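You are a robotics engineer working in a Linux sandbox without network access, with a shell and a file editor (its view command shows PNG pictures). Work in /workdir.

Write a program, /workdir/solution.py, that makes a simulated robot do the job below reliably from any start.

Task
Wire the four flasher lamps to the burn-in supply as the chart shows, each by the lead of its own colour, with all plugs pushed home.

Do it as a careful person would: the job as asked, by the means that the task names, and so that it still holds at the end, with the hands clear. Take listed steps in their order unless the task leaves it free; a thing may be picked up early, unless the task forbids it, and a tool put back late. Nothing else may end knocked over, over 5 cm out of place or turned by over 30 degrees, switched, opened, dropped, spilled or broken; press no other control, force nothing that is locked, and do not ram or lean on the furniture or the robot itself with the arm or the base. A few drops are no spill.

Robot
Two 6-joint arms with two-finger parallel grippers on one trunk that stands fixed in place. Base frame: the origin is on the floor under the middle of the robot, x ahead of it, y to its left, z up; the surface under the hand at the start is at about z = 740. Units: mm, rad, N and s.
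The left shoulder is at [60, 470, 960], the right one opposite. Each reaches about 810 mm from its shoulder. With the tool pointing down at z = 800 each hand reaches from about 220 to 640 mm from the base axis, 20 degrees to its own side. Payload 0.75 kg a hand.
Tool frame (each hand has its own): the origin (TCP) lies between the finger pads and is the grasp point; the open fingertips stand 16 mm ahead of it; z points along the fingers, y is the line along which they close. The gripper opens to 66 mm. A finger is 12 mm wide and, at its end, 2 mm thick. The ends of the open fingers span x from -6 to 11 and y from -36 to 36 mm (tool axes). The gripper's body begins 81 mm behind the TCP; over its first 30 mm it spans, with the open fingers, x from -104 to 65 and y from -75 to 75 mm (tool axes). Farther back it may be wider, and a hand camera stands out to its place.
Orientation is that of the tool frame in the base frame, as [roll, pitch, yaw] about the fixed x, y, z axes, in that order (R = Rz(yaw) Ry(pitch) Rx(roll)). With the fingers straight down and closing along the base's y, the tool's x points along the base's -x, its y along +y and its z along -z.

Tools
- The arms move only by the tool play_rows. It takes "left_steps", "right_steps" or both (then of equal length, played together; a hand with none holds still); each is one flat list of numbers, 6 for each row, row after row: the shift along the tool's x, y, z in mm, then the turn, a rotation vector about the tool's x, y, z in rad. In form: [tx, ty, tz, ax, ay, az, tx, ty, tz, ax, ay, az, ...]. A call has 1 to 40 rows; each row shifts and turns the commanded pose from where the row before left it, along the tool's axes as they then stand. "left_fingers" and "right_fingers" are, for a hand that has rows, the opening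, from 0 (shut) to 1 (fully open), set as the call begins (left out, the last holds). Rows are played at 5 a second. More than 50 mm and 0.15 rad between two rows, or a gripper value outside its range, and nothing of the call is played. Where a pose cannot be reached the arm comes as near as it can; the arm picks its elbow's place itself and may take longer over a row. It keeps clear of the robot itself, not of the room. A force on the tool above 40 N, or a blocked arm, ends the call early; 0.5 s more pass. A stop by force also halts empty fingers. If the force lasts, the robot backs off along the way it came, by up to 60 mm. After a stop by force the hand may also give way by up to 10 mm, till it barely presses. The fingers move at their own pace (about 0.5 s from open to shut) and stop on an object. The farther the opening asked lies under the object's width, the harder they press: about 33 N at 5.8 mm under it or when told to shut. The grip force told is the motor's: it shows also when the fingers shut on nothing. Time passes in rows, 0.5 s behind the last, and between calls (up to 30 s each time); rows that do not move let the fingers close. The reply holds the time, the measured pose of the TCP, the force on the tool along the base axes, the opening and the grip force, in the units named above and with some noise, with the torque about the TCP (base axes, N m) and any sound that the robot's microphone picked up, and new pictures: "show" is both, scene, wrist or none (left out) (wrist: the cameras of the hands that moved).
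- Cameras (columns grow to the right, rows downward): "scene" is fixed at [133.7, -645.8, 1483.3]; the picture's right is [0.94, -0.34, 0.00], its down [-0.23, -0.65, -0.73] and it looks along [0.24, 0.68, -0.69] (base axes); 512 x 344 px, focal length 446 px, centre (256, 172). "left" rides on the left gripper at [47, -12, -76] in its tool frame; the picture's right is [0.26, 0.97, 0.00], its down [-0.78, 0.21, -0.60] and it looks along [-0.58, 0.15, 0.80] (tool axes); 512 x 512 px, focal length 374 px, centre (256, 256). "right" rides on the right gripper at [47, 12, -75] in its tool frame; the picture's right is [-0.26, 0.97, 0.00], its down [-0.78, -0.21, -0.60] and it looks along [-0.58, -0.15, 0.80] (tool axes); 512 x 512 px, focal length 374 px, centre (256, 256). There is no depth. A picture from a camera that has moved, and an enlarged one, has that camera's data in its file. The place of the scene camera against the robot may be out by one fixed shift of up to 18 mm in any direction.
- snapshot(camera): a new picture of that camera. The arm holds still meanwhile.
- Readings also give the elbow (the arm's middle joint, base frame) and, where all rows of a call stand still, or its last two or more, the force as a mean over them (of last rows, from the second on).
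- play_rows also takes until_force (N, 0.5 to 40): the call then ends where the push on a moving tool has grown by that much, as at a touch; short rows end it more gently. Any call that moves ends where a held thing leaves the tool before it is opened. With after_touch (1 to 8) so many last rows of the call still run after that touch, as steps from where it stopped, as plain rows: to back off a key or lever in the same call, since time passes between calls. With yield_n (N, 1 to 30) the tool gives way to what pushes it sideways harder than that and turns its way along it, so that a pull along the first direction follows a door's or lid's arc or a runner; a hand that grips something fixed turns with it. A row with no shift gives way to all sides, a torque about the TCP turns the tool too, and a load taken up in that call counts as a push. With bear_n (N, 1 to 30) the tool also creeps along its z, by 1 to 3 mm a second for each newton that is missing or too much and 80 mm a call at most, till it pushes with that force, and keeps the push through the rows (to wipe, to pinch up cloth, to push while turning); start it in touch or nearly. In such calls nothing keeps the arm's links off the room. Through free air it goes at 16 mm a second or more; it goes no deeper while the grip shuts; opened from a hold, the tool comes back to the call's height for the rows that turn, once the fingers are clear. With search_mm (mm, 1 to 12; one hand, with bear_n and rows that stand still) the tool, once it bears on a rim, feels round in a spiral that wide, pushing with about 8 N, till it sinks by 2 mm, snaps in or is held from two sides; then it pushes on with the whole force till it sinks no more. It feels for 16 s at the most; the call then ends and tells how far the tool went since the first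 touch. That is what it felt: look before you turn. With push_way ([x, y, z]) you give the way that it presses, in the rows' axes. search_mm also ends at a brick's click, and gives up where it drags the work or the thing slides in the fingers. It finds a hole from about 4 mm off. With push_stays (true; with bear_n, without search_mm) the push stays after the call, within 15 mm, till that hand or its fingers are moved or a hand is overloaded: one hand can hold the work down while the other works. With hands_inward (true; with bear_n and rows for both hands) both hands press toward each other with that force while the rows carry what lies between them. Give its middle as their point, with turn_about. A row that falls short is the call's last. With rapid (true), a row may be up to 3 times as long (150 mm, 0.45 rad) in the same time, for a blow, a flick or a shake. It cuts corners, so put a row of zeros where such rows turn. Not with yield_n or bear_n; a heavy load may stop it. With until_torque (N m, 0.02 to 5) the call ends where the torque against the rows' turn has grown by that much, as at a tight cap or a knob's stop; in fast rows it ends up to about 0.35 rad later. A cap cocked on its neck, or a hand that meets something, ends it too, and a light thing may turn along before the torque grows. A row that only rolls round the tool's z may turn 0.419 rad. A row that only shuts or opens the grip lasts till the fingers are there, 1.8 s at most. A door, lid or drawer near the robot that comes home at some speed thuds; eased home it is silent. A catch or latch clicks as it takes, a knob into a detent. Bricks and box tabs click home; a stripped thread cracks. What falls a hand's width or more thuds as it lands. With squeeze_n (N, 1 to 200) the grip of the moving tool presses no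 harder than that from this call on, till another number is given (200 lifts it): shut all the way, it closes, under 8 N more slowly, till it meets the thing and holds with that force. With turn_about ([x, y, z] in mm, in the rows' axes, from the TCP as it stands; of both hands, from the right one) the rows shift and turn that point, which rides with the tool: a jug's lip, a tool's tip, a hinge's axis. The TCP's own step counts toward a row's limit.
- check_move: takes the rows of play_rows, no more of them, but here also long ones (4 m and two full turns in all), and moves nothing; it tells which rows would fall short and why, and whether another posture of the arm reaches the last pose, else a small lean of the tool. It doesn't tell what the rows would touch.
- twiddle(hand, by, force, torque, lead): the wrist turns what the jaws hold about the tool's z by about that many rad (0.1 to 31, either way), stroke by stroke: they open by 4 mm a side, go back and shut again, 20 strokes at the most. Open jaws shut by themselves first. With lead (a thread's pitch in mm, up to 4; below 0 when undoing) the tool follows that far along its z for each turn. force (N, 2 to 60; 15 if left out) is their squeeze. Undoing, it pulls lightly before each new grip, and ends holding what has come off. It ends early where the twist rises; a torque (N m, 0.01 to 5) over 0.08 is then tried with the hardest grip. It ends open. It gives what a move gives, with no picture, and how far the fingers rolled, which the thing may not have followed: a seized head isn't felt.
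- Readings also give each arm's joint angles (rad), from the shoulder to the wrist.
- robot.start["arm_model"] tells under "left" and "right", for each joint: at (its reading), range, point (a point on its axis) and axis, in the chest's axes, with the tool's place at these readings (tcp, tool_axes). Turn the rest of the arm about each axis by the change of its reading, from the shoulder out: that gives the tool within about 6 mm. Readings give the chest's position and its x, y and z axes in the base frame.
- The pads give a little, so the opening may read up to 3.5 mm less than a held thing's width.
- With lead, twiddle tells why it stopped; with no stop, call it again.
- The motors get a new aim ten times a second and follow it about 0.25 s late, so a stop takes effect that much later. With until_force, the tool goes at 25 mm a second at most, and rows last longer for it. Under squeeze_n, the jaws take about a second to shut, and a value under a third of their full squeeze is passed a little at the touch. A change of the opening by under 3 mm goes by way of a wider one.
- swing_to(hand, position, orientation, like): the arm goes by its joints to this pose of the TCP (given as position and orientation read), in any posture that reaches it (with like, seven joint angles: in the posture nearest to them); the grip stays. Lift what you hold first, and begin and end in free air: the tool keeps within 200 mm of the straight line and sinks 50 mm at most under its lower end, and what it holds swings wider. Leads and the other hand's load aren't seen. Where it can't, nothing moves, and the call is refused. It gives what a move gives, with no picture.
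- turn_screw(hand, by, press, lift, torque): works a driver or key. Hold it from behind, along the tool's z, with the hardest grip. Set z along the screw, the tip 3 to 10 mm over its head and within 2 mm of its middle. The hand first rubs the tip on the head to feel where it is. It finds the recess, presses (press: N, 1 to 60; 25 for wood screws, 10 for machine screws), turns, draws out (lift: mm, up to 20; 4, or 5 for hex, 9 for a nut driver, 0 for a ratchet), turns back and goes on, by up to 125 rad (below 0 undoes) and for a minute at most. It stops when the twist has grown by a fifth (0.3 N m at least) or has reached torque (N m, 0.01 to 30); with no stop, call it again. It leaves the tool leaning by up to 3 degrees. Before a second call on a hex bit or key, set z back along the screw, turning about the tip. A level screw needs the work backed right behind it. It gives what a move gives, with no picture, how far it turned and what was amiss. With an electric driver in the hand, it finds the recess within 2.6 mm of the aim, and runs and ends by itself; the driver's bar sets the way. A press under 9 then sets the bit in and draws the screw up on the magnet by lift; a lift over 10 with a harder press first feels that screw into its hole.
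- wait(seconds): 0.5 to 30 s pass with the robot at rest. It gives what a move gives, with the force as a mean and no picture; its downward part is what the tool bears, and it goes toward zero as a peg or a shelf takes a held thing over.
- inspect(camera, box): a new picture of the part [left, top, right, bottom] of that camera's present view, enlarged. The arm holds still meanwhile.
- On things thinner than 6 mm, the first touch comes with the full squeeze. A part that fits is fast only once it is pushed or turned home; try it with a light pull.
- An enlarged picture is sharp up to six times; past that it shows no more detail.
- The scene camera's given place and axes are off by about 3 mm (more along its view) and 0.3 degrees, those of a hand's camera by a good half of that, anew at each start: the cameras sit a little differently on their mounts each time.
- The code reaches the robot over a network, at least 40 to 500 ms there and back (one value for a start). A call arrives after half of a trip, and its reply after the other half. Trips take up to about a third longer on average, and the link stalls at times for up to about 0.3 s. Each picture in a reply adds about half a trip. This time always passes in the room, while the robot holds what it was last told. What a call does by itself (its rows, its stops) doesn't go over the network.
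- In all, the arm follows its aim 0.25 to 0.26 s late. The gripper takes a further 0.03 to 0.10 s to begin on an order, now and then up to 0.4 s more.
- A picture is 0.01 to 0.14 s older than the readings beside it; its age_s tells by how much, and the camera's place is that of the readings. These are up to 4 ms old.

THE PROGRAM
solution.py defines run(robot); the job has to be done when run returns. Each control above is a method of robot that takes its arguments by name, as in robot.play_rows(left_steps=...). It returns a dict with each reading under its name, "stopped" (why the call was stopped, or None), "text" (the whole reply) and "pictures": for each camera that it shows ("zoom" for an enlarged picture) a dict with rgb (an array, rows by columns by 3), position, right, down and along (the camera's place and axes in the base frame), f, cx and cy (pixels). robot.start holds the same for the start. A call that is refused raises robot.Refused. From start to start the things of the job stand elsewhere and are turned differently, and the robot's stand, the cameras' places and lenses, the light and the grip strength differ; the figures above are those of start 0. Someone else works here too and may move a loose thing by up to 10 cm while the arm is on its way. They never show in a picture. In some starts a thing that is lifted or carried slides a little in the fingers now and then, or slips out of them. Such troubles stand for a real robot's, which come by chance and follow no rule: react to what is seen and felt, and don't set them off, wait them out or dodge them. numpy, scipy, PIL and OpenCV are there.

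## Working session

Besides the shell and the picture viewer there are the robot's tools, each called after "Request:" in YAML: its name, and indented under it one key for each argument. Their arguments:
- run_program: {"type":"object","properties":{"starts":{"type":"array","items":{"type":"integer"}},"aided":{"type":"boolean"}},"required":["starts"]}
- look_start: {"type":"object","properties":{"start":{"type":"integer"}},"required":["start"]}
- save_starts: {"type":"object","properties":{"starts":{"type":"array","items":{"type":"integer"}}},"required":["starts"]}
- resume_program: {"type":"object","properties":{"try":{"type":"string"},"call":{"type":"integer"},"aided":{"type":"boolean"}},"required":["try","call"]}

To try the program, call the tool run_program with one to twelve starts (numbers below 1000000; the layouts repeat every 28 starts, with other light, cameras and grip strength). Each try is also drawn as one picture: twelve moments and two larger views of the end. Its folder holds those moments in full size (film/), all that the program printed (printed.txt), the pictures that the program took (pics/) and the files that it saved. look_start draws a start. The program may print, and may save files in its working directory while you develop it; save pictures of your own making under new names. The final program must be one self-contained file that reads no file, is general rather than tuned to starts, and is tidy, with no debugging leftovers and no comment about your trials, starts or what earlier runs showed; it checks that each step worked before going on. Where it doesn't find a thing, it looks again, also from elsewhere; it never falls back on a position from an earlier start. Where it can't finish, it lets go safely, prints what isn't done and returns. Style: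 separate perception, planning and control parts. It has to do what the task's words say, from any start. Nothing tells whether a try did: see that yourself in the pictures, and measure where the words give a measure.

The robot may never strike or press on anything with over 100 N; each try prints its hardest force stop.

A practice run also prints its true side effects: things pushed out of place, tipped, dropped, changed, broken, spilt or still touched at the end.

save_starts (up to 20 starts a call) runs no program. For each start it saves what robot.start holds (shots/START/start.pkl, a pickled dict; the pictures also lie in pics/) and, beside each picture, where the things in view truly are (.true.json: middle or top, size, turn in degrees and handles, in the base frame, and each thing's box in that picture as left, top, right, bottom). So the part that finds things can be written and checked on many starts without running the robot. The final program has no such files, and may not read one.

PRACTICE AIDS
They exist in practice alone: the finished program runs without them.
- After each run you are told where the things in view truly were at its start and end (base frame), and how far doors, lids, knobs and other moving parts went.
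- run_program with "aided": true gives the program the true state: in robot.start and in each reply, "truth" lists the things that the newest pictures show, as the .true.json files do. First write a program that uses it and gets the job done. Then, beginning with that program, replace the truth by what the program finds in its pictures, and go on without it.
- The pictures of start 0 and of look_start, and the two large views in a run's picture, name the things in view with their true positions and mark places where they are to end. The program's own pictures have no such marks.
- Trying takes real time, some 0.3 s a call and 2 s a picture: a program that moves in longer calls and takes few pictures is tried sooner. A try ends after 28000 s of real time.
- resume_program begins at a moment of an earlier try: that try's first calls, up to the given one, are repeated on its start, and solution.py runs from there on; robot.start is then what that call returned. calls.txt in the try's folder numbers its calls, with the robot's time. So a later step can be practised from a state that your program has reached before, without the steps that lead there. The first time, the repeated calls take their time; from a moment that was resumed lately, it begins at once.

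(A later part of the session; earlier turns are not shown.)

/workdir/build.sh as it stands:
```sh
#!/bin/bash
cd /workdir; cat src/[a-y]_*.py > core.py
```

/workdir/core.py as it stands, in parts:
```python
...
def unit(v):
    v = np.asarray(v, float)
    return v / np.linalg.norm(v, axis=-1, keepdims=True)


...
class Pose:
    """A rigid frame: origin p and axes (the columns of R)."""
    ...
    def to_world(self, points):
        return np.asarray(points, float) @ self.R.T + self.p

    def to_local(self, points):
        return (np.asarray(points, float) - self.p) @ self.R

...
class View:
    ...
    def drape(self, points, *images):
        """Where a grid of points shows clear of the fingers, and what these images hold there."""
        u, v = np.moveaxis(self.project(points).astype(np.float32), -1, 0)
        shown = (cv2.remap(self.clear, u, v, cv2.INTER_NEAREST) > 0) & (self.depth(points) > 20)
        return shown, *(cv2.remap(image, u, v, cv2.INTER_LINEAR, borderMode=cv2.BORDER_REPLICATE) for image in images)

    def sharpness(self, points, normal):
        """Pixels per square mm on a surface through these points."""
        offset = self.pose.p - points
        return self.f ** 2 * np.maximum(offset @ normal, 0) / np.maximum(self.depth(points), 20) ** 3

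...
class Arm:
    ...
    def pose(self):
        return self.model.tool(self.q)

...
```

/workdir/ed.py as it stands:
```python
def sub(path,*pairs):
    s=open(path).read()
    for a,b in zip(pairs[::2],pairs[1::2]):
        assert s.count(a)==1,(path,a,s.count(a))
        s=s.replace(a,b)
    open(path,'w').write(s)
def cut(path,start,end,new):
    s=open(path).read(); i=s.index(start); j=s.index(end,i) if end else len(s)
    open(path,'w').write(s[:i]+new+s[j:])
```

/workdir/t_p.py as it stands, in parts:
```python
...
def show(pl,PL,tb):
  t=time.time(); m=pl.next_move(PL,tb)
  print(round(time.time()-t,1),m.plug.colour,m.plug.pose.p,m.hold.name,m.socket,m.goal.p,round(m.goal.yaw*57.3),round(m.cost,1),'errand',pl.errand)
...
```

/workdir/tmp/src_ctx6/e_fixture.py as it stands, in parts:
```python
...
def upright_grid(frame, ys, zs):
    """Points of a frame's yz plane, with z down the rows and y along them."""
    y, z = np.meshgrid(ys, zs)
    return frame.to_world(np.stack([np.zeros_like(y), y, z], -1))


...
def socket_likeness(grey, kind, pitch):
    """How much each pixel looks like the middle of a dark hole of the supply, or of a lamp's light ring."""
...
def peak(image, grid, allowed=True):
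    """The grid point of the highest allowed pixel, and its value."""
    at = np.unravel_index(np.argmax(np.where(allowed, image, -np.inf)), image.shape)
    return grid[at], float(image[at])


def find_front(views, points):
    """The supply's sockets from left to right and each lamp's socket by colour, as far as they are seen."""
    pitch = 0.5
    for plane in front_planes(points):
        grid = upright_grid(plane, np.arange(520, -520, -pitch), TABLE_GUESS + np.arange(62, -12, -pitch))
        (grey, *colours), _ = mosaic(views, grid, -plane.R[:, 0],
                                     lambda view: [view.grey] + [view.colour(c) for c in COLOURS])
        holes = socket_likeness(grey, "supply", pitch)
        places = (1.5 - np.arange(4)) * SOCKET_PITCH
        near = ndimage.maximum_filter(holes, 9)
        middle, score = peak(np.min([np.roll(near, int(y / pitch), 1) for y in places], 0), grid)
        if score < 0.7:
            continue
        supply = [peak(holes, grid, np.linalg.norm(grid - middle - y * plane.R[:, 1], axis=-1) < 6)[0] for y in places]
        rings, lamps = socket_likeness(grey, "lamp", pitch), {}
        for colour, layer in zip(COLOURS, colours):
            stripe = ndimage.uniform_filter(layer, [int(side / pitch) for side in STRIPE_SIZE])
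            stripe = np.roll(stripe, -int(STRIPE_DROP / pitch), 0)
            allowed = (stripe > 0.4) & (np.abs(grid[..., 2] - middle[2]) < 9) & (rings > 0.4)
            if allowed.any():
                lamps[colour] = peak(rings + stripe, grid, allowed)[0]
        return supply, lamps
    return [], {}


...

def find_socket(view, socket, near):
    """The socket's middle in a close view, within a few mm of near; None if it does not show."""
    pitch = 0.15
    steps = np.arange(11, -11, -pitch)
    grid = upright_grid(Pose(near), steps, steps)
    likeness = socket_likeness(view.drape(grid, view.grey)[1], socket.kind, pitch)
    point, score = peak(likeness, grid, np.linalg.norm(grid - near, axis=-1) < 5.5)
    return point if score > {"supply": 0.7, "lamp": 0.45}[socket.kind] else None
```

```bash
cd /workdir && cat src/k_plan.py
```

```text
# ======================================================================================
# Planning
# ======================================================================================

GRIP_DEPTH = 11.5    # how far ahead of the TCP a plug's axis lies between the fingers
CABLE_DEPTH = 10.3    # the same for a cable, at which the fingertips just meet the table
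CARRY_HEIGHT = 62.0
HAND_LIFT = 115.0    # raised by this, an empty hand passes over supply and lamps
LEAD_SPAN = 290.0    # how far a plug may be taken from its lead's other plug
AIRBORNE = 105.0    # so far from the fronts, the cable of a plug that is in hangs above the table
ARC = np.array([[0, 1], [-37, 1], [-100, 0.72], [-160, 0.4], [-195, 0]])    # a wired lead: x, and its share of the span
DRAW_BACK = 20.0    # how far a plug that hangs by its cable is drawn backward as it is laid down
HAIRPIN, BAY_DEPTH = 230.0, 270.0    # the length of a lead that lies doubled, and of the table before the fronts
REGRIP_COST = 1.6
BAY_POINTS = box_points((-250, -10), (-300, 300), (4, 30), 30.0)


def mirrored(side, x, y, z, yaw, tilt, roll=0.0):
    """A pose of the left hand, or its mirror image for the right one."""
    sign = 1 if side == "left" else -1
    return Pose([x, sign * y, z], tool_axes(sign * yaw, tilt, sign * roll))


def insight(view, pose):
    """How well a camera at this pose fixes each point of the bay, along each direction."""
    view = copy.copy(view)
    view.pose, rays = pose, unit(BAY_POINTS - pose.p)
    weight = view.sees(BAY_POINTS) * np.minimum(view.f / np.linalg.norm(BAY_POINTS - pose.p, axis=1), 1.2) ** 2
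    return (np.eye(3) - rays[:, :, None] * rays[:, None, :]) * weight[:, None, None]


def overviews(models, views):
    """For each hand, the two poses whose pictures add most to its view from the lookout."""
    known, options, chosen = 0.03 * np.eye(3), {}, {side: [] for side in SIDES}
    places = list(itertools.product((240, 300, 360), (70, 150, 230, 310), [TABLE_GUESS + 250], (-1.9, -1.6, -1.3),
                                    np.linspace(-0.6, 0.2, 5), np.linspace(-0.4, 0.4, 5)))
    for view in views:
        model, known = models[view.side], known + insight(view, view.pose)
        tools = [model.base * mirrored(view.side, *place) for place in places]
        options[view.side] = [(tool, insight(view, tool * model.mount)) for tool in tools if model.margin(tool) > 0.12]
    for side in SIDES * 2:
        tool, gain = max(options[side], key=lambda option: np.linalg.slogdet(known + option[1])[1].sum())
        known = known + gain
        chosen[side].append(tool)
    return chosen


def viewpoints(model, side, target, distances, count, taken):
    """Tool poses that look at a target, from postures unlike each other and those taken."""
    sign, options, taken = (1 if side == "left" else -1), [], list(taken)
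    for yaw, tilt, roll, distance in itertools.product(np.linspace(-1.1, 1.1, 9), (-0.1, 0.15, 0.4, 0.65),
                                                       np.linspace(-0.5, 0.5, 5), distances):
        axes = tool_axes(yaw, tilt, roll)
        pose = Pose(target - axes @ model.mount.to_world([0, 0, distance]), axes)
        in_base = model.base.inv() * pose
        x, y, z = in_base.to_world(hand_points(66)).T
        if (np.all(z > TABLE_GUESS + np.where(x > 420, 150, 90)) and in_base.p[0] > 220 and sign * in_base.p[1] > -30
                and model.margin(pose) > 0.12):
            options.append((model.joints_for(pose), pose))
    for _ in range(min(count, len(options))):
        q, pose = max(options, key=lambda option: min(
            np.linalg.norm((option[0] - other) * [2, 1.5, 1.5, 1, 1.5, 0.6]) for other in taken))
        taken.append(q)
        yield pose


@dataclass
class Hold:
    """A way to take a lead: at a place that lies so far back from the front of its plug."""
    side: str
    place: Pose
    back: float
    tool: Pose
    name: tuple
    cost: float
    covered: bool = False    # whether the plug has to be drawn from under another lead

    @property
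    def on_body(self):
        return self.back < PLUG_BODY

    @property
    def held(self):
        """The plug's pose in the tool frame, with the cable drawn straight."""
        return self.tool.inv() * self.place * Pose([self.back, 0, PLUG_HALF - self.place.p[2]])


@dataclass
class Move:
    """Take a plug by this hold and bring it to this pose: into a socket, or onto the table."""
    plug: Plug
    hold: Hold
    goal: Pose
    socket: Socket
    cost: float


def tool_on(place, tilt, lean, depth):
    """The tool pose with the fingers on both sides of a place's x axis."""
    axes = tool_axes(place.yaw, tilt, lean)
    return Pose(place.p - depth * axes[:, 2], axes)


def plain_hold(tilt):
    """The pose in the tool frame of a plug that is held by its body."""
    return tool_on(Pose([-GRIP_BACK, 0, 0]), tilt, 0, GRIP_DEPTH).inv()


USUAL_HOLD = plain_hold(0.35)


class Planner:
    """Chooses the next move in the bench frame, from what the arms can reach and what lies in the way."""

    def __init__(self, models, sockets):
        self.models, self.sockets = models, sockets
        self.failures, self.cleared = Counter(), Counter()
        self.errand, self.laid = None, []    # the socket being worked toward, and where its plug has been laid

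    def note_failure(self, hold, sides):
        self.failures.update((*hold.name[:2], side) for side in sides)

    def forget_failures(self, colour):
        """Holds that failed are worth a new try once their lead lies differently."""
        self.failures = Counter({name: count for name, count in self.failures.items() if name[0] != colour})

    def obstacles(self, but=None):
        """Boxes, as their low and high corners, round the supply, the lamps and the plugs that are in."""
        boxes = [((0, -96, 0), (160, 96, 85))]
        for socket in self.sockets:
            x, y, z = socket.point
            if socket.kind == "lamp":
                boxes += [((x, y - 30, 0), (x + 60, y + 30, 59)), ((x + 6, y - 24, 59), (x + 54, y + 24, 108))]
            if socket.filled and socket is not but:
                boxes.append(((x - PLUG_BOOT, y - 7, z - 7), (x, y + 7, z + 7)))
        return np.array(boxes, float)

    def clearance(self, tool, opening, but=None):
        points, boxes = tool.to_world(hand_points(opening))[:, None], self.obstacles(but)
        return np.linalg.norm(np.maximum(np.maximum(boxes[:, 0] - points, points - boxes[:, 1]), 0), axis=2).min()

    def strain(self, side, tools):
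        """The cost of these poses for an arm: small well within its reach, endless beyond it."""
        margin = min(self.models[side].margin(tool) for tool in tools)
        return np.inf if margin < 0.01 else max(0.0, 0.2 - margin) * 4

    def table_cost(self, side, tool, opening):
        """The cost of coming down to the table in this pose."""
        cost = self.strain(side, [tool, tool.shifted(HAND_LIFT * UP)])
        if cost < np.inf:
            clearance = min(self.clearance(tool.shifted(height * UP), opening) for height in (0, 15, 30, 50, 75))
            cost += np.inf if clearance < 2 else max(0.0, 8 - clearance) * 0.2
        return cost

    def body_holds(self, plug, table, tilts):
        place = place_on(plug.pose, GRIP_BACK)
        hindrance = table.hindrance(plug.colour, place, PLUG_HALF) @ [11, 2.5, 1.5]
        pitch = np.arcsin(plug.pose.R[2, 0])
        for side, tilt, lean in itertools.product(SIDES if plug.share else (), tilts, (0, -0.22, 0.22)):
            tool, name = tool_on(place, tilt + pitch, lean, GRIP_DEPTH), (plug.colour, "body", side)
            cost = (self.table_cost(side, tool, 24) + abs(tilt - 0.35) + 4 * abs(lean)
                    + hindrance + 2 * self.failures[name])
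            if cost < np.inf:
                yield Hold(side, place, GRIP_BACK, tool, name, cost)

    def cable_holds(self, plug, table):
        across, _, above = table.hindrance(plug.colour, place_on(plug.pose, GRIP_BACK), PLUG_HALF)
        covered = not plug.share or max(across, above) > 0.2
        for back, place in cable_places(plug):
            hindrance = table.hindrance(plug.colour, place, CABLE_RADIUS + 1.5 * (back < PLUG_BOOT)) @ [8, 8, 2]
            for side, tilt, lean in itertools.product(SIDES, (0, 0.3, -0.3), (0, -0.25, 0.25, -0.5, 0.5)):
                tool, name = tool_on(place, tilt, lean, CABLE_DEPTH + 8 * abs(tilt)), (plug.colour, back // 30, side)
                cost = (self.table_cost(side, tool, 16) + 1.4 + 0.02 * back + 3 * abs(tilt) + 3.5 * abs(lean)
                        + hindrance + 2 * self.failures[name])
                if cost < np.inf:
                    yield Hold(side, place, back, tool, name, cost, covered)

    def way_up(self, hold, tool):
        """The shift that lifts a lead: away from the fronts, and by its cable, back from under what covers the plug."""
        for retreat in (45, 20, 0) if hold.covered else (0,):
            shift = (CARRY_HEIGHT - PLUG_HALF) * UP - retreat * hold.place.R[:, 0]
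            shift[0] = min(shift[0], -70 - tool.p[0])
            if self.strain(hold.side, [tool.shifted(shift), tool.shifted(shift * [0.5, 0.5, 0.4])]) < np.inf:
                break
        return shift

    def way_in(self, side, held, socket):
        """The best roll for a plug held like this to go into a socket, with its cost."""
        best = (0.0, np.inf)
        for roll in np.linspace(-0.6, 0.6, 13):
            tools = [Pose(socket.point + offset, rot_x(roll)) * held.inv()
                     for offset in ((3, 0, 0), (-25, 0, 0), (-80, 0, CARRY_HEIGHT - SOCKET_HEIGHT))]
            cost = self.strain(side, tools) + 3 * roll ** 2
            if cost < best[1]:
                clearance = self.clearance(tools[0].shifted([-3, 0, 0]), 18, socket)
                cost += np.inf if clearance < 2 else max(0.0, 5 - clearance) * 0.2
                best = min(best, (roll, cost), key=lambda option: option[1])
        return best

    def way_back(self, socket):
        """The best hand to take a plug that stands in its socket, and that plug's pose in the tool frame."""
        options = [(side, plain_hold(tilt), tilt) for side in SIDES for tilt in (0.35, 0.5, 0.65)]
        return min(options, key=lambda option: self.way_in(*option[:2], socket)[1] + option[2])[:2]

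    def turn_cost(self, side, first, second):
        """Grows with the hand's turn between two poses, which would curl the lead if it went the long way round."""
        start, end = (self.models[side].joints_for(tool) for tool in (first, second))
        yaws = np.unwrap([self.models[side].tool(start + (end - start) * k / 4).yaw for k in range(5)])
        return 0.2 * abs(yaws[-1] - yaws[0]) + 4 * (abs(yaws[-1] - yaws[0]) > np.pi)

    def direct(self, plug, socket, table):
        """The best move that puts a plug into a socket with one hand; None if there is none."""
        best = None
        for hold in sorted(self.body_holds(plug, table, (0.35, 0.5, 0.65)), key=lambda hold: hold.cost):
            if best and best.cost < hold.cost:
                break
            held = held_by(hold.tool, plug.pose)
            roll, cost = self.way_in(hold.side, held, socket)
            if cost < np.inf:
                goal = Pose(socket.point, rot_x(roll))
                cost += hold.cost + self.turn_cost(hold.side, hold.tool, goal * held.inv())
                if not best or cost < best.cost:
                    best = Move(plug, hold, goal, socket, cost)
        return best

    def partner(self, socket):
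        return next(other for other in self.sockets if other.colour == socket.colour and other is not socket)

    def room_left(self, socket, points):
        """How far these points of the table stay clear of the cable that will come with a plug in this socket."""
        other = self.partner(socket)
        x = np.arange(0, ARC[-1, 0], -3.0)
        if socket.kind == "lamp" or other.filled:
            middle, half = (socket.point[1] + other.point[1]) / 2, (socket.point[1] - other.point[1]) / 2
            y = half * np.interp(-x, -ARC[:, 0], ARC[:, 1])
            x, y = np.tile(x, 2), middle + np.r_[y, -y]
        else:
            x = x[x > 25 - AIRBORNE]
            y = socket.point[1]
        needed = np.interp(-x, (AIRBORNE - 40, AIRBORNE + 20), (42, 20))
        return np.min(np.hypot(points[..., :1] - x, points[..., 1:2] - y) - needed, -1)

    def anchor(self, plug, plugs):
        """Where the other end of a plug's lead is."""
        ends = [socket.point - [PLUG_BOOT, 0, 0] for socket in self.sockets
                if socket.colour == plug.colour and socket.filled]
        return ends[0] if ends else (mate_of(plug, plugs) or plug).pose.p

    def spots(self, plug, socket, table, anchor, onward):
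        """Free places on the table for a plug, with their costs, the cheapest first.

        Onward, they lie on the plug's way to the socket; else they are clear of the cable that will come there.
        """
        x, y, yaw = (axis.ravel() for axis in np.meshgrid(np.arange(-235, -60, 13.0), np.arange(-285, 286, 15.0),
                                                          np.linspace(-1.75, 1.75, 11)))
        points, along = np.stack([x, y, np.full_like(x, PLUG_HALF)], 1), np.stack([np.cos(yaw), np.sin(yaw), 0 * x], 1)
        grips, way = points - GRIP_BACK * along, np.linalg.norm(points - plug.pose.p, axis=1)
        room = np.min([table.at(table.room, points + s * along) for s in (6, -8, -22, -36)], 0)
        turn = np.abs(wrap(yaw - plug.pose.yaw))
        cost = (0.1 * np.maximum(0, 28 - room) + 0.02 * np.maximum(0, -200 - grips[:, 0])
                + 1.5 * (crossings(plug.pose.p, points, plug.cable[4:]) % 2))
        fit = (room > 14) & (grips[:, 0] > -240) & (np.linalg.norm(points - 40 * along - anchor, axis=1) < LEAD_SPAN)
        if not any(other.filled for other in self.sockets if other.colour == plug.colour):
            cost += 0.01 * np.maximum(0, HAIRPIN * np.cos(yaw) - x - BAY_DEPTH)
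        if onward:
            detour = way + np.linalg.norm(points - socket.point, axis=1) - np.linalg.norm(plug.pose.p - socket.point)
            cost += (0.5 * (turn - abs(plug.pose.yaw)) + 0.7 * np.abs(yaw) + 0.002 * detour
                     + 0.01 * np.maximum(0, x + AIRBORNE))
        else:
            cost += 0.6 * turn + 0.1 * np.abs(yaw) + 0.008 * way + 0.03 * np.maximum(0, x + AIRBORNE)
            fit &= (self.room_left(socket, grips) > 12) & (way > (25 if plug.share else 70))
        for before in self.laid:
            cost += 0.6 * (np.linalg.norm(points - before, axis=1) < 45)
        return [(Pose(points[k], rot_z(yaw[k])), cost[k]) for k in np.flatnonzero(fit)[np.argsort(cost[fit])]]

    def to_table(self, plug, socket, table, anchor, onward, bound=np.inf):
        """The best move, if cheaper than bound, that lays a plug down: where a hand can take it onward, or aside."""
        holds = sorted([*self.body_holds(plug, table, (0.35, 0.6, 0.1, -0.2)), *self.cable_holds(plug, table)],
                       key=lambda hold: hold.cost)
        holds = list({hold.name: hold for hold in reversed(holds)}.values())[::-1][:6]
        last_leg = {side: self.way_in(side, USUAL_HOLD, socket)[1] if onward else 0.0 for side in SIDES}
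        best = None
        for spot, spot_cost in self.spots(plug, socket, table, anchor, onward)[:1500] if holds else []:
            if REGRIP_COST + spot_cost + holds[0].cost + min(last_leg.values()) >= bound:
                break
            regrip = spot * USUAL_HOLD.inv()
            next_cost = min(last_leg[side] + self.strain(side, [regrip, regrip.shifted(HAND_LIFT * UP)])
                            for side in SIDES)
            if REGRIP_COST + spot_cost + next_cost + holds[0].cost >= bound or self.clearance(regrip, 24) < 8:
                continue
            for hold in holds:
                cost = REGRIP_COST + spot_cost + next_cost + hold.cost
                if cost < bound:
                    tool = spot * hold.held.inv()
                    taut = np.linalg.norm(tool.p - anchor) + hold.back > LEAD_SPAN + PLUG_BOOT + 10
                    above = tool.shifted((CARRY_HEIGHT - PLUG_HALF) * UP + DRAW_BACK * spot.R[:, 0])
                    cost += np.inf if taut else self.table_cost(hold.side, tool, 24) + self.strain(hold.side, [above])
                    if cost < bound and (cost := cost + self.turn_cost(hold.side, hold.tool, tool)) < bound:
                        best, bound = Move(plug, hold, spot, None, cost), cost
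        return best

    def best_move(self, plug, socket, table, anchor):
        """Straight into the socket, or by way of the table where that is much easier."""
        direct = self.direct(plug, socket, table)
        bound = direct.cost - len(self.laid) * (socket is self.errand) if direct else np.inf
        if bound < REGRIP_COST:
            return direct
        return self.to_table(plug, socket, table, anchor, plug.share > 0, bound) or direct

    def in_the_way(self, plug, socket, plugs):
        """The other plugs on which the cable would come to lie, those nearest to the fronts first."""
        dragged = mate_of(plug, plugs) if socket.kind == "lamp" else None
        others = [other for other in plugs if other not in (plug, dragged) and self.cleared[other.colour] < 4
                  and self.room_left(socket, other.pose.to_world([-GRIP_BACK, 0, 0])) < 0]
        return sorted(others, key=lambda other: -other.pose.p[0])

    def delay(self, plug, socket, plugs, buried):
        """A cost that sets the order: top leads before those under them, and those near the fronts before others."""
        other, mate = self.partner(socket), mate_of(plug, plugs)
        cost = 4 * (plug.colour in buried)
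        cost += sum(0.7 + 3 * (blocker.colour in buried) for blocker in self.in_the_way(plug, socket, plugs))
        if socket is self.errand and (not self.laid or np.linalg.norm(plug.pose.p - self.laid[-1]) < 80):
            cost -= 4
        if other.filled:
            return cost + 2.5
        begun = sum(s.filled and not self.partner(s).filled for s in self.sockets)
        cost += 1 + begun + 1.5 * (socket.kind == "lamp") - max(plug.pose.p[0], (mate or plug).pose.p[0]) / 40
        if mate:
            springs_to_edge = mate.pose.p[0] < min(-165, plug.pose.p[0] - 10)
            cost += 6 * crosses_itself(plug, mate, socket, other) + 4 * springs_to_edge
        return cost

    def next_move(self, plugs, table):
        """The cheapest move that brings the job on, or one that first clears a plug out of that move's way."""
        waiting = {socket.colour for socket in self.sockets if not socket.filled}
        buried = {lower for lower, upper in table.overlaps() if upper in waiting}
        tasks = sorted([(self.delay(plug, socket, plugs, buried), plug, socket) for plug in plugs
                        for socket in self.sockets if socket.colour == plug.colour and not socket.filled],
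                       key=lambda task: task[0])
        log('tasks', [(round(float(d), 1), p.colour[0], int(p.pose.p[0]), s.kind[0]) for d, p, s in tasks[:5]])
        best, least = None, np.inf
        for delay, plug, socket in tasks:
            move = self.best_move(plug, socket, table, self.anchor(plug, plugs)) if delay < least else None
            if move and delay + move.cost / 2 < least:
                best, least = (move, socket), delay + move.cost / 2
        if best is None:
            return None
        move, socket = best
        if socket is not self.errand:
            self.errand, self.laid = socket, []
        for other in self.in_the_way(move.plug, socket, plugs):
            aside = self.to_table(other, socket, table, self.anchor(other, plugs), False, 9.0)
            if aside:
                self.cleared[other.colour] += 1
                return aside
        if move.socket is None:
            self.laid.append(move.goal.p)
        return move


def mate_of(plug, plugs):
    return next((other for other in plugs if other.colour == plug.colour and other is not plug), None)


def place_on(plug, back):
    """The level frame on the axis of a lying plug, so far behind its front face."""
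    x, y, z = plug.to_world([-back, 0, 0])
    return Pose([x, y, max(z, PLUG_HALF - 1)], rot_z(plug.yaw))


def cable_places(plug):
    """Where a lead can be taken behind its plug's body: how far back, and the level frame there that faces the plug."""
    if plug.share:
        yield 32, place_on(plug.pose, 32)
    for k in range(2, min(len(plug.cable) - 1, 22), 2):
        (x, y, z), along = plug.cable[k], plug.cable[k - 1] - plug.cable[k + 1]
        if z < 16 and abs(along[2]) < 7:
            place = Pose([x, y, max(CABLE_RADIUS, z - 4)], rot_z(np.arctan2(along[1], along[0])))
            yield PLUG_BOOT + k * CABLE_STEP, place


def crossings(start, ends, line):
    """How often the straight way from a start to each of these ends crosses a line of points, seen from above."""
    def left_of(a, b, point):
        return np.cross(b - a, point - a)[..., 2] > 0

    ends, a, b = ends[:, None], line[:-1], line[1:]
    return ((left_of(start, ends, a) != left_of(start, ends, b)) & (left_of(a, b, start) != left_of(a, b, ends))).sum(1)


def held_by(tool, plug):
    """A plug's pose in the frame of the tool that shuts on it: the fingers centre it and turn its sides to theirs."""
    seen = tool.inv() * plug
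    along = unit(seen.R[:, 0] * [1, 0, 1])
    return Pose(seen.p * [1, 0, 1], np.array([along, [0, 1, 0], np.cross(along, [0, 1, 0])]).T)


def crosses_itself(plug, mate, socket, other):
    """Whether a lead would end in a curl with this plug in this socket and its mate in the other."""
    on_left = np.cross(plug.pose.R[:, 0] + mate.pose.R[:, 0], plug.pose.p - mate.pose.p)[2] > 0
    return on_left != (socket.point[1] > other.point[1])
```

```bash
cd /workdir && cp -r src tmp/src_ctx7 && cat ed.py && cat src/m_arm.py && ls runs | tr '\n' ' ' && df -h /workdir | tail -1
```

```text
def sub(path,*pairs):
    s=open(path).read()
    for a,b in zip(pairs[::2],pairs[1::2]):
        assert s.count(a)==1,(path,a,s.count(a))
        s=s.replace(a,b)
    open(path,'w').write(s)
def cut(path,start,end,new):
    s=open(path).read(); i=s.index(start); j=s.index(end,i) if end else len(s)
    open(path,'w').write(s[:i]+new+s[j:])
# ======================================================================================
# Control: one arm
# ======================================================================================

class Failed(Exception):
    """A step did not work; the message says which."""


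class Arm:
    """Moves one soft arm through true poses, and keeps track of the aim that its rows add to."""

    FULL_OPENING = 66.0
    FRICTION = np.array([0.004, 0.013, 0.006, 0.002, 0.002, 0.003])
    RESOLUTION = np.array([0.0008, 0.0012, 0.0015, 0.003, 0.002, 0.004])    # the least turn worth asking for
    LEARNING = np.array([0.9, 1.0, 0.9, 0.7, 0.7, 0.7])
    STIFFNESS = np.array([90.0, 265.0, 227.0, 40.0, 60.0, 10.0])    # N m per rad

    def __init__(self, robot, side):
        self.robot, self.side = robot, side
        start = robot.start
        self.kin = Kinematics(start["arm_model"][side], start["chest position"])
        self.read(start)
        self.aim = self.q.copy()
        self.bias = np.zeros(6)
        self.gains = np.ones(3)
        self.model = ArmModel(self.kin, self.kin.forward(self.q).inv() * pose_of(start["pictures"][side]))
        self.lookout = self.kin.inverse(mirrored(side, 325, 290, 1065, -1.68, -0.3))

    def read(self, reply):
        side = self.side
        self.reply, self.heard = reply, str(reply.get("heard"))
        self.reading = Pose(reply[side + "_position"],
                            Rotation.from_euler("xyz", reply[side + "_orientation"]).as_matrix())
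        q = self.kin.inverse(self.reading)
        self.q = np.array(reply[side + "_joint angles"])[Kinematics.JOINTS] if q is None else q
        self.width = reply[side + "_gripper_width"]
        self.force = np.array(reply.get(side + "_mean force", reply[side + "_force"]), float)

    @property
    def pose(self):
        return self.model.tool(self.q)

    def view_of(self, reply, name):
        """A reply's picture at its true pose. The picture's own axes give the newest angles of the wrist."""
        if reply is not self.reply and self.side + "_position" in reply:
            self.read(reply)
        view = View(reply["pictures"][name], self.side, self.q, self.gains)
        axes = view.pose.R @ self.model.mount.R.T
        q = self.kin.inverse(Pose(self.reading.p + self.kin.hand * (axes - self.reading.R)[:, 2], axes))
        if q is not None:
            view.q = self.q = q
        view.pose = self.model.camera(view.q)
        for sign, shift in itertools.product((1, -1), ((2, 0, 2), (-2, -2, 2))):
            view.hide(self.pose.to_world(finger_points(self.width, sign) + np.multiply(shift, [1, sign, 1])))
        return view

    def look(self):
        return self.view_of(self.robot.snapshot(camera=self.side), self.side)

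    def tour(self, poses):
        """Pictures from these poses, as far as it gets to them."""
        views = []
        for pose in poses:
            with suppress(Failed):
                self.move(pose, step=42.0, rest=2, show="wrist")
                views.append(self.view_of(self.reply, self.side))
        return views

    def zoom(self, point, span):
        """An enlarged picture that covers span mm around a point."""
        lens = self.robot.start["pictures"][self.side]
        size = lens["rgb"].shape[0]
        x, y, z = self.model.camera(self.q).to_local(point)
        half = int(np.clip(lens["f"] * span / max(z, 30) / 2, size / 12, size / 2))
        middle = np.array([lens["cx"], lens["cy"]]) + lens["f"] * np.array([x, y]) / max(z, 30)
        u, v = np.clip(middle, half, size - half)
        box = [int(u) - half, int(v) - half, int(u) + half, int(v) + half]
        return self.view_of(self.robot.inspect(camera=self.side, box=box), "zoom")

    def send(self, rows, opening=None, **options):
        options[self.side + "_steps"] = [float(x) for row in rows for x in row]
        if opening is not None:
            options[self.side + "_fingers"] = float(np.clip(opening / self.FULL_OPENING, 0, 1))
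        try:
            self.read(self.robot.play_rows(**options))
        except self.robot.Refused as refusal:
            self.aim = self.q.copy()
            raise Failed(f"a move of the {self.side} arm was refused: {refusal}") from None
        if self.reply["stopped"] or any("out of reach" in key for key in self.reply):
            self.aim = self.q.copy()
            log('STOP', self.pose.p, self.force, self.width)
            raise Failed(f"the {self.side} arm was stopped: {self.reply['stopped'] or 'out of reach'}")

    def play(self, aims, rest=1, **options):
        """Leads the aim through these postures, in rows as long as they may be."""
        path = [self.aim]
        for aim in aims:
            path += self.joint_path(path[-1], aim, 48.0, 0.145)
        poses = [self.kin.forward(aim) for aim in path]
        steps = [before.inv() * after for before, after in zip(poses, poses[1:])]
        rows = [np.r_[step.p, log_rot(step.R)] for step in steps] + [np.zeros(6)] * rest
        self.aim = path[-1]
        for first in range(0, len(rows), 40):
            self.send(rows[first:first + 40], **options)

    def joint_path(self, start, goal, shift, turn):
        """Even steps to the goal, each within this shift and turn of the tool."""
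        count = 1
        while True:
            path = [start + (goal - start) * k / count for k in range(count + 1)]
            poses = [self.kin.forward(q) for q in path]
            need = max(max(np.linalg.norm(b.p - a.p) / shift, np.linalg.norm(log_rot(a.R.T @ b.R)) / turn)
                       for a, b in zip(poses, poses[1:]))
            if need <= 1:
                return path[1:]
            count = max(count + 1, int(count * need))

    def posture(self, pose):
        q = self.model.joints_for(pose)
        if self.kin.margin(q) < -0.07:
            raise Failed(f"the {self.side} hand can't reach a pose on its way")
        return q

    def line(self, start, pose, step):
        """Postures that take the tool straight to a pose, turning it as the joints would on their own way there."""
        origin, postures = self.model.tool(start).p, self.joint_path(start, self.posture(pose), step, 0.11)
        for k, q in enumerate(postures, 1):
            straight = self.model.joints_for(Pose(origin + (pose.p - origin) * k / len(postures), self.model.tool(q).R))
            fit = self.kin.margin(straight) > min(0, self.kin.margin(q)) and np.abs(straight - q).max() < 0.6
            yield straight if fit else q

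    def move(self, *poses, step=30.0, within=np.inf, **options):
        """Through true poses. Each joint is aimed ahead by its friction and by the sag it last showed.

        It fails, and stops pressing, if the tool does not come to rest within so many mm of the last pose.
        """
        start, aims = self.q, []
        at, lag, way = self.q, self.aim - self.q, np.zeros(6)
        for pose in poses:
            for q in self.line(at, pose, step):
                turns = np.abs(q - at) > self.RESOLUTION
                way = np.where(turns, np.sign(q - at), way)
                lag = np.where(turns, self.bias + way * self.friction(q), lag)
                aims.append(q + lag)
                at = q
        self.play(aims, **options)
        if np.linalg.norm(self.pose.p - poses[-1].p) > within:
            log('BLOCKED', self.pose.p - poses[-1].p, self.force)
            self.play([self.q + self.bias])
            raise Failed(f"something is in the way of the {self.side} hand")
        gain = 1.0 if np.abs(at - start)[:3].max() > 0.1 else 0.6
        self.bias += gain * self.LEARNING * np.clip(at - self.q, -0.015, 0.015) * (way != 0)

    def press(self, pose, point, force):
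        """Aims at a pose, and beyond it by what the soft joints need for that point to push with this force.

        The arm is several times stiffer along its reach than across it, so a plain shift would push askew.
        """
        q = self.posture(pose)
        way = np.sign(self.posture(pose.shifted(np.asarray(force) / 20)) - q)
        aim = q + self.bias + way * self.friction(q) + self.model.torques(q, point, force) / self.STIFFNESS
        self.play(self.joint_path(self.aim, aim, 9.0, 0.11), rest=2)

    def friction(self, q):
        """By how much each turning joint trails its aim; the shoulder's share grows with the reach."""
        reach = np.hypot(*(self.kin.chain(q)[1][3] - self.kin.shoulder)[:2])
        return self.FRICTION * [1, reach / 500, 1, 1, 1, 1]

    def withdraw(self):
        """Opens the hand and takes it to its lookout, high over its own half of the table."""
        self.move(self.model.tool(self.lookout), step=42.0, opening=self.FULL_OPENING, rest=2)

    def grip(self, opening, rows=3, **options):
        self.send([np.zeros(6)] * rows, opening, **options)
        return self.width


004_start0 005_start0 005_start18 006_start0 006_start5 007_start0 008_start0 009_start0 010_start0 011_start0 012_start0 013_start0 014_start0 015_start0 016_start0 017_start1 017_start12 017_start18 017_start2 017_start21 017_start22 017_start23 017_start5 018_start0 019_start1 019_start11 019_start12 019_start14 019_start16 019_start18 019_start2 019_start21 019_start5 019_start9 020_start0 020_start5 021_start11 022_start11 023_start11 023_start26 023_start3 023_start7 024_start10 024_start13 024_start15 024_start17 024_start18 024_start4 024_start6 024_start8 025_start8 026_start19 026_start20 026_start24 026_start25 026_start27 026_start29 026_start30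 026_start31 026_start35 026_start50 026_start51 026_start54 027_start32 027_start36 027_start47 027_start48 027_start52 027_start59 028_start33 028_start34 028_start37 028_start38 028_start60 028_start64 028_start75 028_start87 /dev/vda        252G   13G   69G  16% /
```

```bash
cd /workdir && cat src/d_plug.py && cat hooks.py stub.py make_solution.py
```

```text
# ======================================================================================
# Perception: plugs
# ======================================================================================
# A plug's frame lies in the middle of the body's front face, with x along the pin and z through a flat side.

PLUG_HALF, PLUG_BODY, PLUG_TAPER, PLUG_BOOT, PIN = 6.0, 21.6, 25.8, 37.0, 9.4
PIN_TIP = np.array([PIN, 0.0, 0.0])
CABLE_RADIUS = 2.2
FRINGE = 0.3    # about how far a coloured area's edge shows inside or outside the true outline
GRIP_BACK = 16.0    # how far behind its front face the body is gripped


def section(x, half, radius):
    """Points round a square with rounded corners, across the plug's axis at x."""
    return [(x, a * (half - radius + radius * np.cos(t)), b * (half - radius + radius * np.sin(t)))
            for a in (-1, 1) for b in (-1, 1) for t in np.linspace(0, np.pi / 2, 5)]


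BODY_POINTS = np.array(section(0, 5.4, 2.45) + section(-0.8, PLUG_HALF, 2.65) + section(-PLUG_BODY, PLUG_HALF, 2.65)
                       + section(-PLUG_TAPER, 4.8, 3.1))
BOOT_POINTS = np.array(section(-PLUG_TAPER, 3.75, 3.75) + section(-PLUG_BOOT, 2.5, 2.5))
PIN_POINTS = np.array(section(0, 2.75, 2.75) + section(PIN - 2.4, 2.75, 2.75) + section(PIN, 1.6, 1.6))


def hull_of(view, pose, points):
    """The corners of a convex part's outline: their indices and pixels."""
    pixels = view.project(pose.to_world(points))
    order = cv2.convexHull(pixels.astype(np.float32), returnPoints=False).ravel()
    return order, pixels[order]


def outline_of(view, pose, points, spacing=0.7):
    """Samples along a convex part's outline: where they are on the part, and the outward normals in the picture."""
    order, corners = hull_of(view, pose, points)
    edges = np.roll(corners, -1, 0) - corners
    lengths = np.linalg.norm(edges, axis=1) + 1e-9
    ends = np.cumsum(lengths)
    places = np.arange(0, ends[-1], spacing * view.f / max(view.depth(pose.p), 20))
    edge = np.searchsorted(ends, places)
    share = (1 - (ends[edge] - places) / lengths[edge])[:, None]
    samples = points[order[edge]] * (1 - share) + points[np.roll(order, -1)[edge]] * share
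    normals = edges[edge, ::-1] * [1, -1] / lengths[edge, None]
    inward = np.sum(normals * (corners[edge] - corners.mean(0)), 1) < 0
    return samples, np.where(inward[:, None], -normals, normals)


def plug_outline(view, pose):
    """Outline samples of the coloured body and boot, without those that lie on another part."""
    parts = (BODY_POINTS, BOOT_POINTS, PIN_POINTS)
    hulls = [hull_of(view, pose, part)[1].astype(np.float32) for part in parts]
    per_mm = view.f / max(view.depth(pose.p), 20)
    from_front = pose.to_local(view.pose.p)[0] > 0
    found = []
    for k, covers in ((0, (1, 2) if from_front else (1,)), (1, (0,))):
        samples, normals = outline_of(view, pose, parts[k])
        pixels = view.project(pose.to_world(samples))
        keep = [all(cv2.pointPolygonTest(hulls[c], tuple(pixel), True) < -0.4 * per_mm for c in covers)
                for pixel in pixels.tolist()]
        keep = np.array(keep) & (samples[:, 0] > 1.5 - PLUG_BOOT) & view.frames(pose.to_world(samples))
        found.append(np.hstack([samples, normals])[keep])
    found = np.vstack(found)
    return found[:, :3], found[:, 3:]


def find_edges(image, pixels, normals, reach, width):
    """Along each normal, the offset and the height of the best step from high inside to low outside."""
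    pitch = width / 3
    count = int(np.ceil(reach / pitch))
    offsets = np.arange(-count - 4, count + 5) * pitch
    profiles = sample(image, pixels[:, None] + normals[:, None] * offsets[:, None])
    steps = ndimage.correlate1d(profiles, np.array([1, 1, 1, 0, -1, -1, -1]) / 3, axis=1)[:, 3:-3]
    offsets = offsets[3:-3]
    best = np.argmax((steps * (1 - 0.4 * (offsets / offsets[-1]) ** 2))[:, 1:-1], 1) + 1
    a, b, c = (steps[np.arange(len(best)), best + k] for k in (-1, 0, 1))
    shift = np.clip(0.5 * (c - a) / np.maximum(2 * b - a - c, 1e-6), -1, 1)
    return offsets[best] + shift * pitch, b


def fit_plug(views, colour, guess, spread, shown=None):
    """Fits a plug's outline in some pictures.

    It may lie about spread (mm and rad, along and about its own axes) from the guess. shown picks the outline's
    samples that count; without it, all do that are clear of the fingers.
    Returns the pose and the share of the outline that meets an edge.
    """
    x, spread, share = np.zeros(7), np.array([*spread, FRINGE]), 0.0
    for reach in (6, 4, 3, 2, 1.5, 1, 0.7):
        pose, edges = guess.nudged(x), []
        for view in views:
            if view.depth(pose.p) < 50:
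                continue
            samples, normals = plug_outline(view, pose)
            keep = shown(samples) if shown else view.sees(pose.to_world(samples))
            samples, normals = samples[keep], normals[keep]
            if len(samples) < 30:
                continue
            per_mm = view.f / view.depth(pose.p)
            pixels = view.project(pose.to_world(samples))
            offset, height = find_edges(view.colour(colour), pixels, normals, reach * per_mm + 1,
                                        max(1.5, 0.3 * reach * per_mm))
            edges.append((view, samples, normals, pixels + offset[:, None] * normals,
                          np.clip(height / 0.4 - 0.3, 0, 1), per_mm))
        if not edges:
            return guess, 0.0

        def misses(values):
            at = guess.nudged(values)
            return np.concatenate([np.sum((view.project(at.to_world(samples)) - targets) * normals, 1) / per_mm
                                   for view, samples, normals, targets, _, per_mm in edges]) + values[6]

        trust = np.concatenate([edge[4] for edge in edges])
        grain = np.concatenate([np.full(len(edge[4]), 0.1 + 0.35 / edge[5]) for edge in edges])
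        for _ in range(3):
            miss = misses(x)
            jac = np.array([(misses(x + d) - miss) for d in np.diag(spread) * 0.01]).T / 0.01
            weight = trust / (grain ** 2 + (0.15 * reach) ** 2 + miss ** 2) / 8
            x += spread * np.linalg.solve(jac.T @ (jac * weight[:, None]) + np.eye(7),
                                          -jac.T @ (weight * miss) - x / spread)
        share = float(np.mean(trust * (np.abs(misses(x)) < 0.25 + 2 * grain)))
    return guess.nudged(x), share


def fit_lying_plug(views, colour, guess):
    return fit_plug(views, colour, guess, (5, 5, 1.5, 0.25, 0.08, 0.2))


def fit_loose_plug(views, colour, guess):
    """A plug that lies flat or, if that fits clearly better, one that a cable holds up."""
    flat = fit_lying_plug(views, colour, guess) if guess.p[2] < 2 * PLUG_HALF else (guess, 0.0)
    if flat[1] > 0.8:
        return flat
    pose, share = fit_plug(views, colour, guess.shifted(4 * UP), (5, 5, 5, 0.25, 0.35, 0.25))
    return (pose, share - 0.1) if share > max(flat[1] + 0.1, 0.65) and pose.p[2] > 2 else flat


def fit_held_plug(view, colour, guess, askew):
    """The plug between the fingers, which may have slid or tipped, or be askew: held by two of its edges.

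    The finger near the camera hides one side. The pose leaves out the turn about the pin.
    """
    far_side = 1 if view.side == "left" else -1
    best = (guess, 0.0)
    for slid, sunk, tipped in itertools.product((0, -7, 7), (0, -5, 5), (0, -0.3, 0.3)):
        for twist in (-0.6, 0.6) if askew else (0,):
            start = guess * Pose([slid - GRIP_BACK, 0, sunk], rot_y(tipped) @ rot_x(twist)) * Pose([GRIP_BACK, 0, 0])
            pose, share = fit_plug([view], colour, start, (4, 2, 4, 0.15 if askew else 0.02, 0.12, 0.025),
                                   lambda spots: (far_side * (spots @ rot_x(twist)[1]) > -3) | (spots[:, 0] < -23))
            if share > best[1]:
                best = (Pose(pose.p, aligned(guess.R, pose.R[:, 0])), share)
        if best[1] > 0.65:
            break
    return best


def aligned(axes, along):
    """These axes after the least turn that lays their x along a direction."""
    across = unit(np.cross(axes[:, 2], along))
    return np.array([along, across, np.cross(along, across)]).T


"""dev-only hooks, injected into core"""
import sys,pickle,time; sys.path.insert(0,'/workdir')
import core,dev
from dev import *
np.set_printoptions(precision=1)
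TIMES=open('times.txt','a'); LOG=open('log.txt','a'); N=[0]; CALLS=[0]; T0=time.time()
def log(*a): print(*[round(x,2) if isinstance(x,float) else x for x in a],file=LOG,flush=True)
def keep(name,view,pose=None,hole=None):
    N[0]+=1; im=view.rgb.copy()
    if pose is not None: im=draw_plug(view,pose,im)
    if hole is not None:
        t=np.linspace(0,6.3,30); cv2.polylines(im,[np.int32(view.project(hole+np.stack([0*t,4.6*np.cos(t),4.6*np.sin(t)],1)))],True,(255,128,0))
    Image.fromarray(im[::-1,::-1]).save(f'k{N[0]:03d}_{name}.jpg',quality=88)
    view.layers.clear(); pickle.dump((view,pose,hole),open(f'k{N[0]:03d}_{name}.pkl','wb'))
def checkpoint(job):
    st={s:{k:v for k,v in a.__dict__.items() if k not in('robot','reply')} for s,a in job.arms.items()}
    rest={k:v for k,v in job.__dict__.items() if k!='arms'}
    rest['insertions']={s:dict(i.__dict__,arm=i.arm.side) for s,i in job.insertions.items()}
    pickle.dump((st,rest,job.arms['left'].robot.start),open(f'ck_{CALLS[0]}.pkl','wb'))
def note_table(job,table,plugs,move):
    N[0]+=1; im=draw_table(table,plugs,[move.goal] if move else [])
    Image.fromarray(im).save(f'k{N[0]:03d}_table.jpg',quality=85)
    for v in table.views: v.layers.clear()
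    pickle.dump((table.views,job.sockets,job.planner),open(f'k{N[0]:03d}_table.pkl','wb')); checkpoint(job)
    log(f'== k{N[0]} call {CALLS[0]} t {time.time()-T0:.0f}',' '.join(f'{p.colour[0]}({p.pose.p[0]:.0f},{p.pose.p[1]:.0f},{p.pose.yaw*57.3:.0f}|{p.share:.2f})' for p in plugs))
    if move: log('MOVE',move.plug.colour,move.plug.pose.p,move.hold.name,round(move.hold.cost,1),'->',move.socket.kind if move.socket else (move.goal.p,round(move.goal.yaw*57.3)),'cost',round(move.cost,1))
def hprint(*a): log('PRINT',*a); print(*a)
for f in (log,keep,checkpoint,note_table): setattr(core,f.__name__,f)
core.print=hprint
class Counting:
    def __init__(s,r,start=None): s._r=r; s.start=start or r.start; s.Refused=r.Refused
    def __getattr__(s,k):
        f=getattr(s._r,k)
        def g(**kw):
            t=time.time(); r=f(**kw); CALLS[0]+=1; print(CALLS[0],k,round(time.time()-t,1),round(t-T0),r.get('time_s'),kw.get('show'),file=TIMES,flush=True)
            e={k:v for k,v in extra(r).items() if k not in('stops so far','taken') and 'times;' not in k and v!='snap'}
            if e: log('   !!',CALLS[0],e)
            return r
        return g
def resume(robot,path):
    st,rest,start=pickle.load(open(path,'rb')); CALLS[0]=int(path.split('_')[-1][:-4])
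    job=core.Job(Counting(robot,start))
    for s in st: job.arms[s].__dict__.update(st[s])
    for s,d in list(rest['insertions'].items()):
        i=core.Insertion.__new__(core.Insertion); i.__dict__.update(d,arm=job.arms[d['arm']]); rest['insertions'][s]=i
    job.__dict__.update(rest); job.planner.models={s:a.model for s,a in job.arms.items()}
    return job
import sys; sys.path.insert(0,'/workdir')
import hooks, core
def run(robot):
    core.Job(hooks.Counting(robot)).run()
"""strip dev calls from src/*.py -> final.py"""
import glob,re,ast,sys
src=''.join(open(f).read() for f in sorted(glob.glob('src/[a-y]_*.py')))
lines=[l for l in src.split('\n') if not re.match(r'\s*(log|keep|checkpoint|note_table)\(',l)]
out='\n'.join(lines).rstrip('\n')+'\n'
ast.parse(out)
open('final.py','w').write(out)
print(len(lines),'lines; longest',max(map(len,lines)))
tree=ast.parse(out)
names=[n.name for n in ast.walk(tree) if isinstance(n,(ast.FunctionDef,ast.ClassDef))]
names+=[t.id for n in ast.walk(tree) if isinstance(n,ast.Assign) for tt in n.targets for t in ast.walk(tt) if isinstance(t,ast.Name) and t.id.isupper()]
print('unused:',[n for n in set(names) if len(re.findall(r'\b'+n+r'\b',out))<2 and not n.startswith('__')])
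for i,l in enumerate(out.split('\n'),1):
    if len(l)>120: print('long',i,len(l))
```

```bash
cd /workdir && python - <<'EOF'
from ed import *
sub('src/e_fixture.py',
'''def find_front(views, points):
''','''def triangulate_socket(views, kind, near):
    """A socket's middle, where the rays of the single views meet. near is a frame close by, with x into the front."""
    pitch, origins, rays = 0.4, np.zeros((0, 3)), np.zeros((0, 3))
    steps = np.arange(16, -16, -pitch)
    grid = upright_grid(near, steps, steps)
    for view in views:
        shown, grey = view.drape(grid, view.grey)
        point, score = peak(socket_likeness(grey, kind, pitch), grid, ndimage.minimum_filter(shown, 25))
        if score > {"supply": 0.85, "lamp": 0.55}[kind] and view.sharpness(point, -near.R[:, 0]) > 0.3:
            origins = np.vstack([origins, near.to_local(view.pose.p)])
            rays = np.vstack([rays, unit(near.to_local(point) - origins[-1])])
    across, weights = np.eye(3) - rays[:, :, None] * rays[:, None, :], np.ones(len(rays))
    for _ in range(6):
        point = np.linalg.solve(np.einsum("n,nij->ij", weights, across) + np.diag([0.15, 1e-4, 1e-4]),
                                np.einsum("n,nij,nj->i", weights, across, origins))
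        weights = 1 / (1 + np.sum(np.cross(point - origins, rays) ** 2, 1))
    return near.to_world(point)


def find_front(views, points):
''',
'''                lamps[colour] = peak(rings + stripe, grid, allowed)[0]
        return supply, lamps
''','''                lamps[colour] = triangulate_socket(views, "lamp", Pose(peak(rings + stripe, grid, allowed)[0], plane.R))
        return [triangulate_socket(views, "supply", Pose(point, plane.R)) for point in supply], lamps
''')
cut('src/e_fixture.py','def find_socket(view',None,'''def find_socket(view, socket, near):
    """The socket's middle in a close view, within a centimetre of near; None if it does not show."""
    pitch = 0.15
    steps = np.arange(17, -17, -pitch)
    grid = upright_grid(Pose(near), steps, steps)
    likeness = socket_likeness(view.drape(grid, view.grey)[1], socket.kind, pitch)
    point, score = peak(likeness, grid, np.linalg.norm(grid - near, axis=-1) < 11)
    return point if score > {"supply": 0.7, "lamp": 0.5}[socket.kind] else None


''')
EOF
./build.sh; grep -n "MOVE\|push 0\|sight" runs/028_start34/log.txt | head -40
```

```text
7:MOVE yellow [-92.   19.1   5.4] ('yellow', 'body', 'left') 0.0 -> (array([-131.,    0.,    6.]), -80) cost 2.2
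17:MOVE yellow [-47.2  23.8   5.4] ('yellow', 'body', 'left') 1.7 -> supply cost 2.0
23:sight 0.98 [ 1.1 -0.8  0.4] [-0.   0.6  0.4] hole [ 0.  -0.1 -0.4] roll 0.0
31:   push 0 [ 6.6 -0.6  0.5] 0 None
36:MOVE red [-102.3  -49.9    4.6] ('red', 'body', 'right') 0.2 -> supply cost 1.9
41:sight 0.97 [ 0.6  2.2 -0.3] [-0.   2.2  1.2] hole [ 0.  -1.2  1.4] roll 0.5
49:   push 0 [7.6 0.2 1.5] -4 None
54:MOVE blue [-174.6  172.4    6. ] ('blue', 1, 'left') 2.0 -> (array([-170.,  255.,    6.]), -80) cost 5.0
63:MOVE red [-160.8  -16.6    4. ] ('red', 4.0, 'right') 4.1 -> (array([-183.,   60.,    6.]), 80) cost 6.5
72:MOVE red [-188.5   59.6    4.9] ('red', 'body', 'left') 0.0 -> lamp cost 0.4
78:sight 0.92 [ 0.4 -0.8 -0. ] [-0.   0.9  0.1] hole [0.  0.8 1.4] roll 0.1
86:   push 0 [ 6.9 -0.7  0.6] -1 None
91:MOVE yellow [-128.9   -0.8    5.4] ('yellow', 'body', 'left') 0.0 -> (array([-105.,  -60.,    6.]), 0) cost 1.9
101:MOVE yellow [-97.6 -70.9   4.8] ('yellow', 'body', 'right') 0.5 -> lamp cost 0.6
106:sight 0.84 [ 1.1  1.4 -0.5] [ 0.   1.5 -0.8] hole [0.  1.5 1.1] roll 0.0
113:   push 0 [ 9.5 -0.2  0.1] 0 None
118:MOVE green [-221.5   -7.7    4.4] ('green', 'body', 'left') 0.3 -> lamp cost 0.6
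124:sight 0.85 [-0.2 -0.8 -0.5] [-0.   1.3  0. ] hole [ 0.  -0.6 -0.1] roll 0.0
132:   push 0 [ 7.6 -0.5  1.2] -1 None
137:MOVE green [-124.2   25.7    4.5] ('green', 2.0, 'left') 2.8 -> (array([-105.,  -60.,    6.]), 0) cost 4.8
146:MOVE green [-108.2  -80.2    4.2] ('green', 'body', 'left') 0.0 -> supply cost 0.5
151:sight 0.87 [ 0.4 -1.  -1. ] [ 0.   1.5 -0.2] hole [ 0.   0.3 -0.7] roll -0.3
158:   push 0 [ 7.7 -0.7  1.5] -4 None
163:MOVE blue [-215.8  156.7    5.7] ('blue', 'body', 'left') 0.6 -> (array([-222.,  -60.,    6.]), -60) cost 4.4
172:MOVE blue [-216.7  -59.5    5.2] ('blue', 'body', 'right') 1.1 -> lamp cost 1.3
178:sight 0.86 [ 0.6  1.5 -0.3] [-0.  -0.8 -0.9] hole [0.  1.8 0.8] roll 0.0
186:   push 0 [10.2  0.5  0.3] -1 None
191:MOVE blue [-197.8   96.4    4.8] ('blue', 'body', 'left') 0.3 -> supply cost 0.6
196:sight 0.97 [-0.4 -0.9  1. ] [ 0.  -1.5  0.3] hole [ 0.  -0.1 -0.7] roll -0.1
203:   push 0 [ 7.1 -0.3  0.4] -5 None
213:   push 0 [ 7.8 -0.  -0.8] -2 None
227:   push 0 [8.9 0.1 0.1] -1 None
235:   push 0 [10.8  0.2  1.4] -2 None
243:   push 0 [8.7 1.1 0. ] 0 None
251:   push 0 [ 8.7 -0.1 -0.9] -1 None
259:   push 0 [ 9.  -0.5 -0.3] 1 None
267:   push 0 [ 8.4 -0.7 -0.2] 4 None
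275:   push 0 [ 9.7  0.7 -0.5] -5 None
283:   push 0 [8.8 0.6 0.2] 3 None
```

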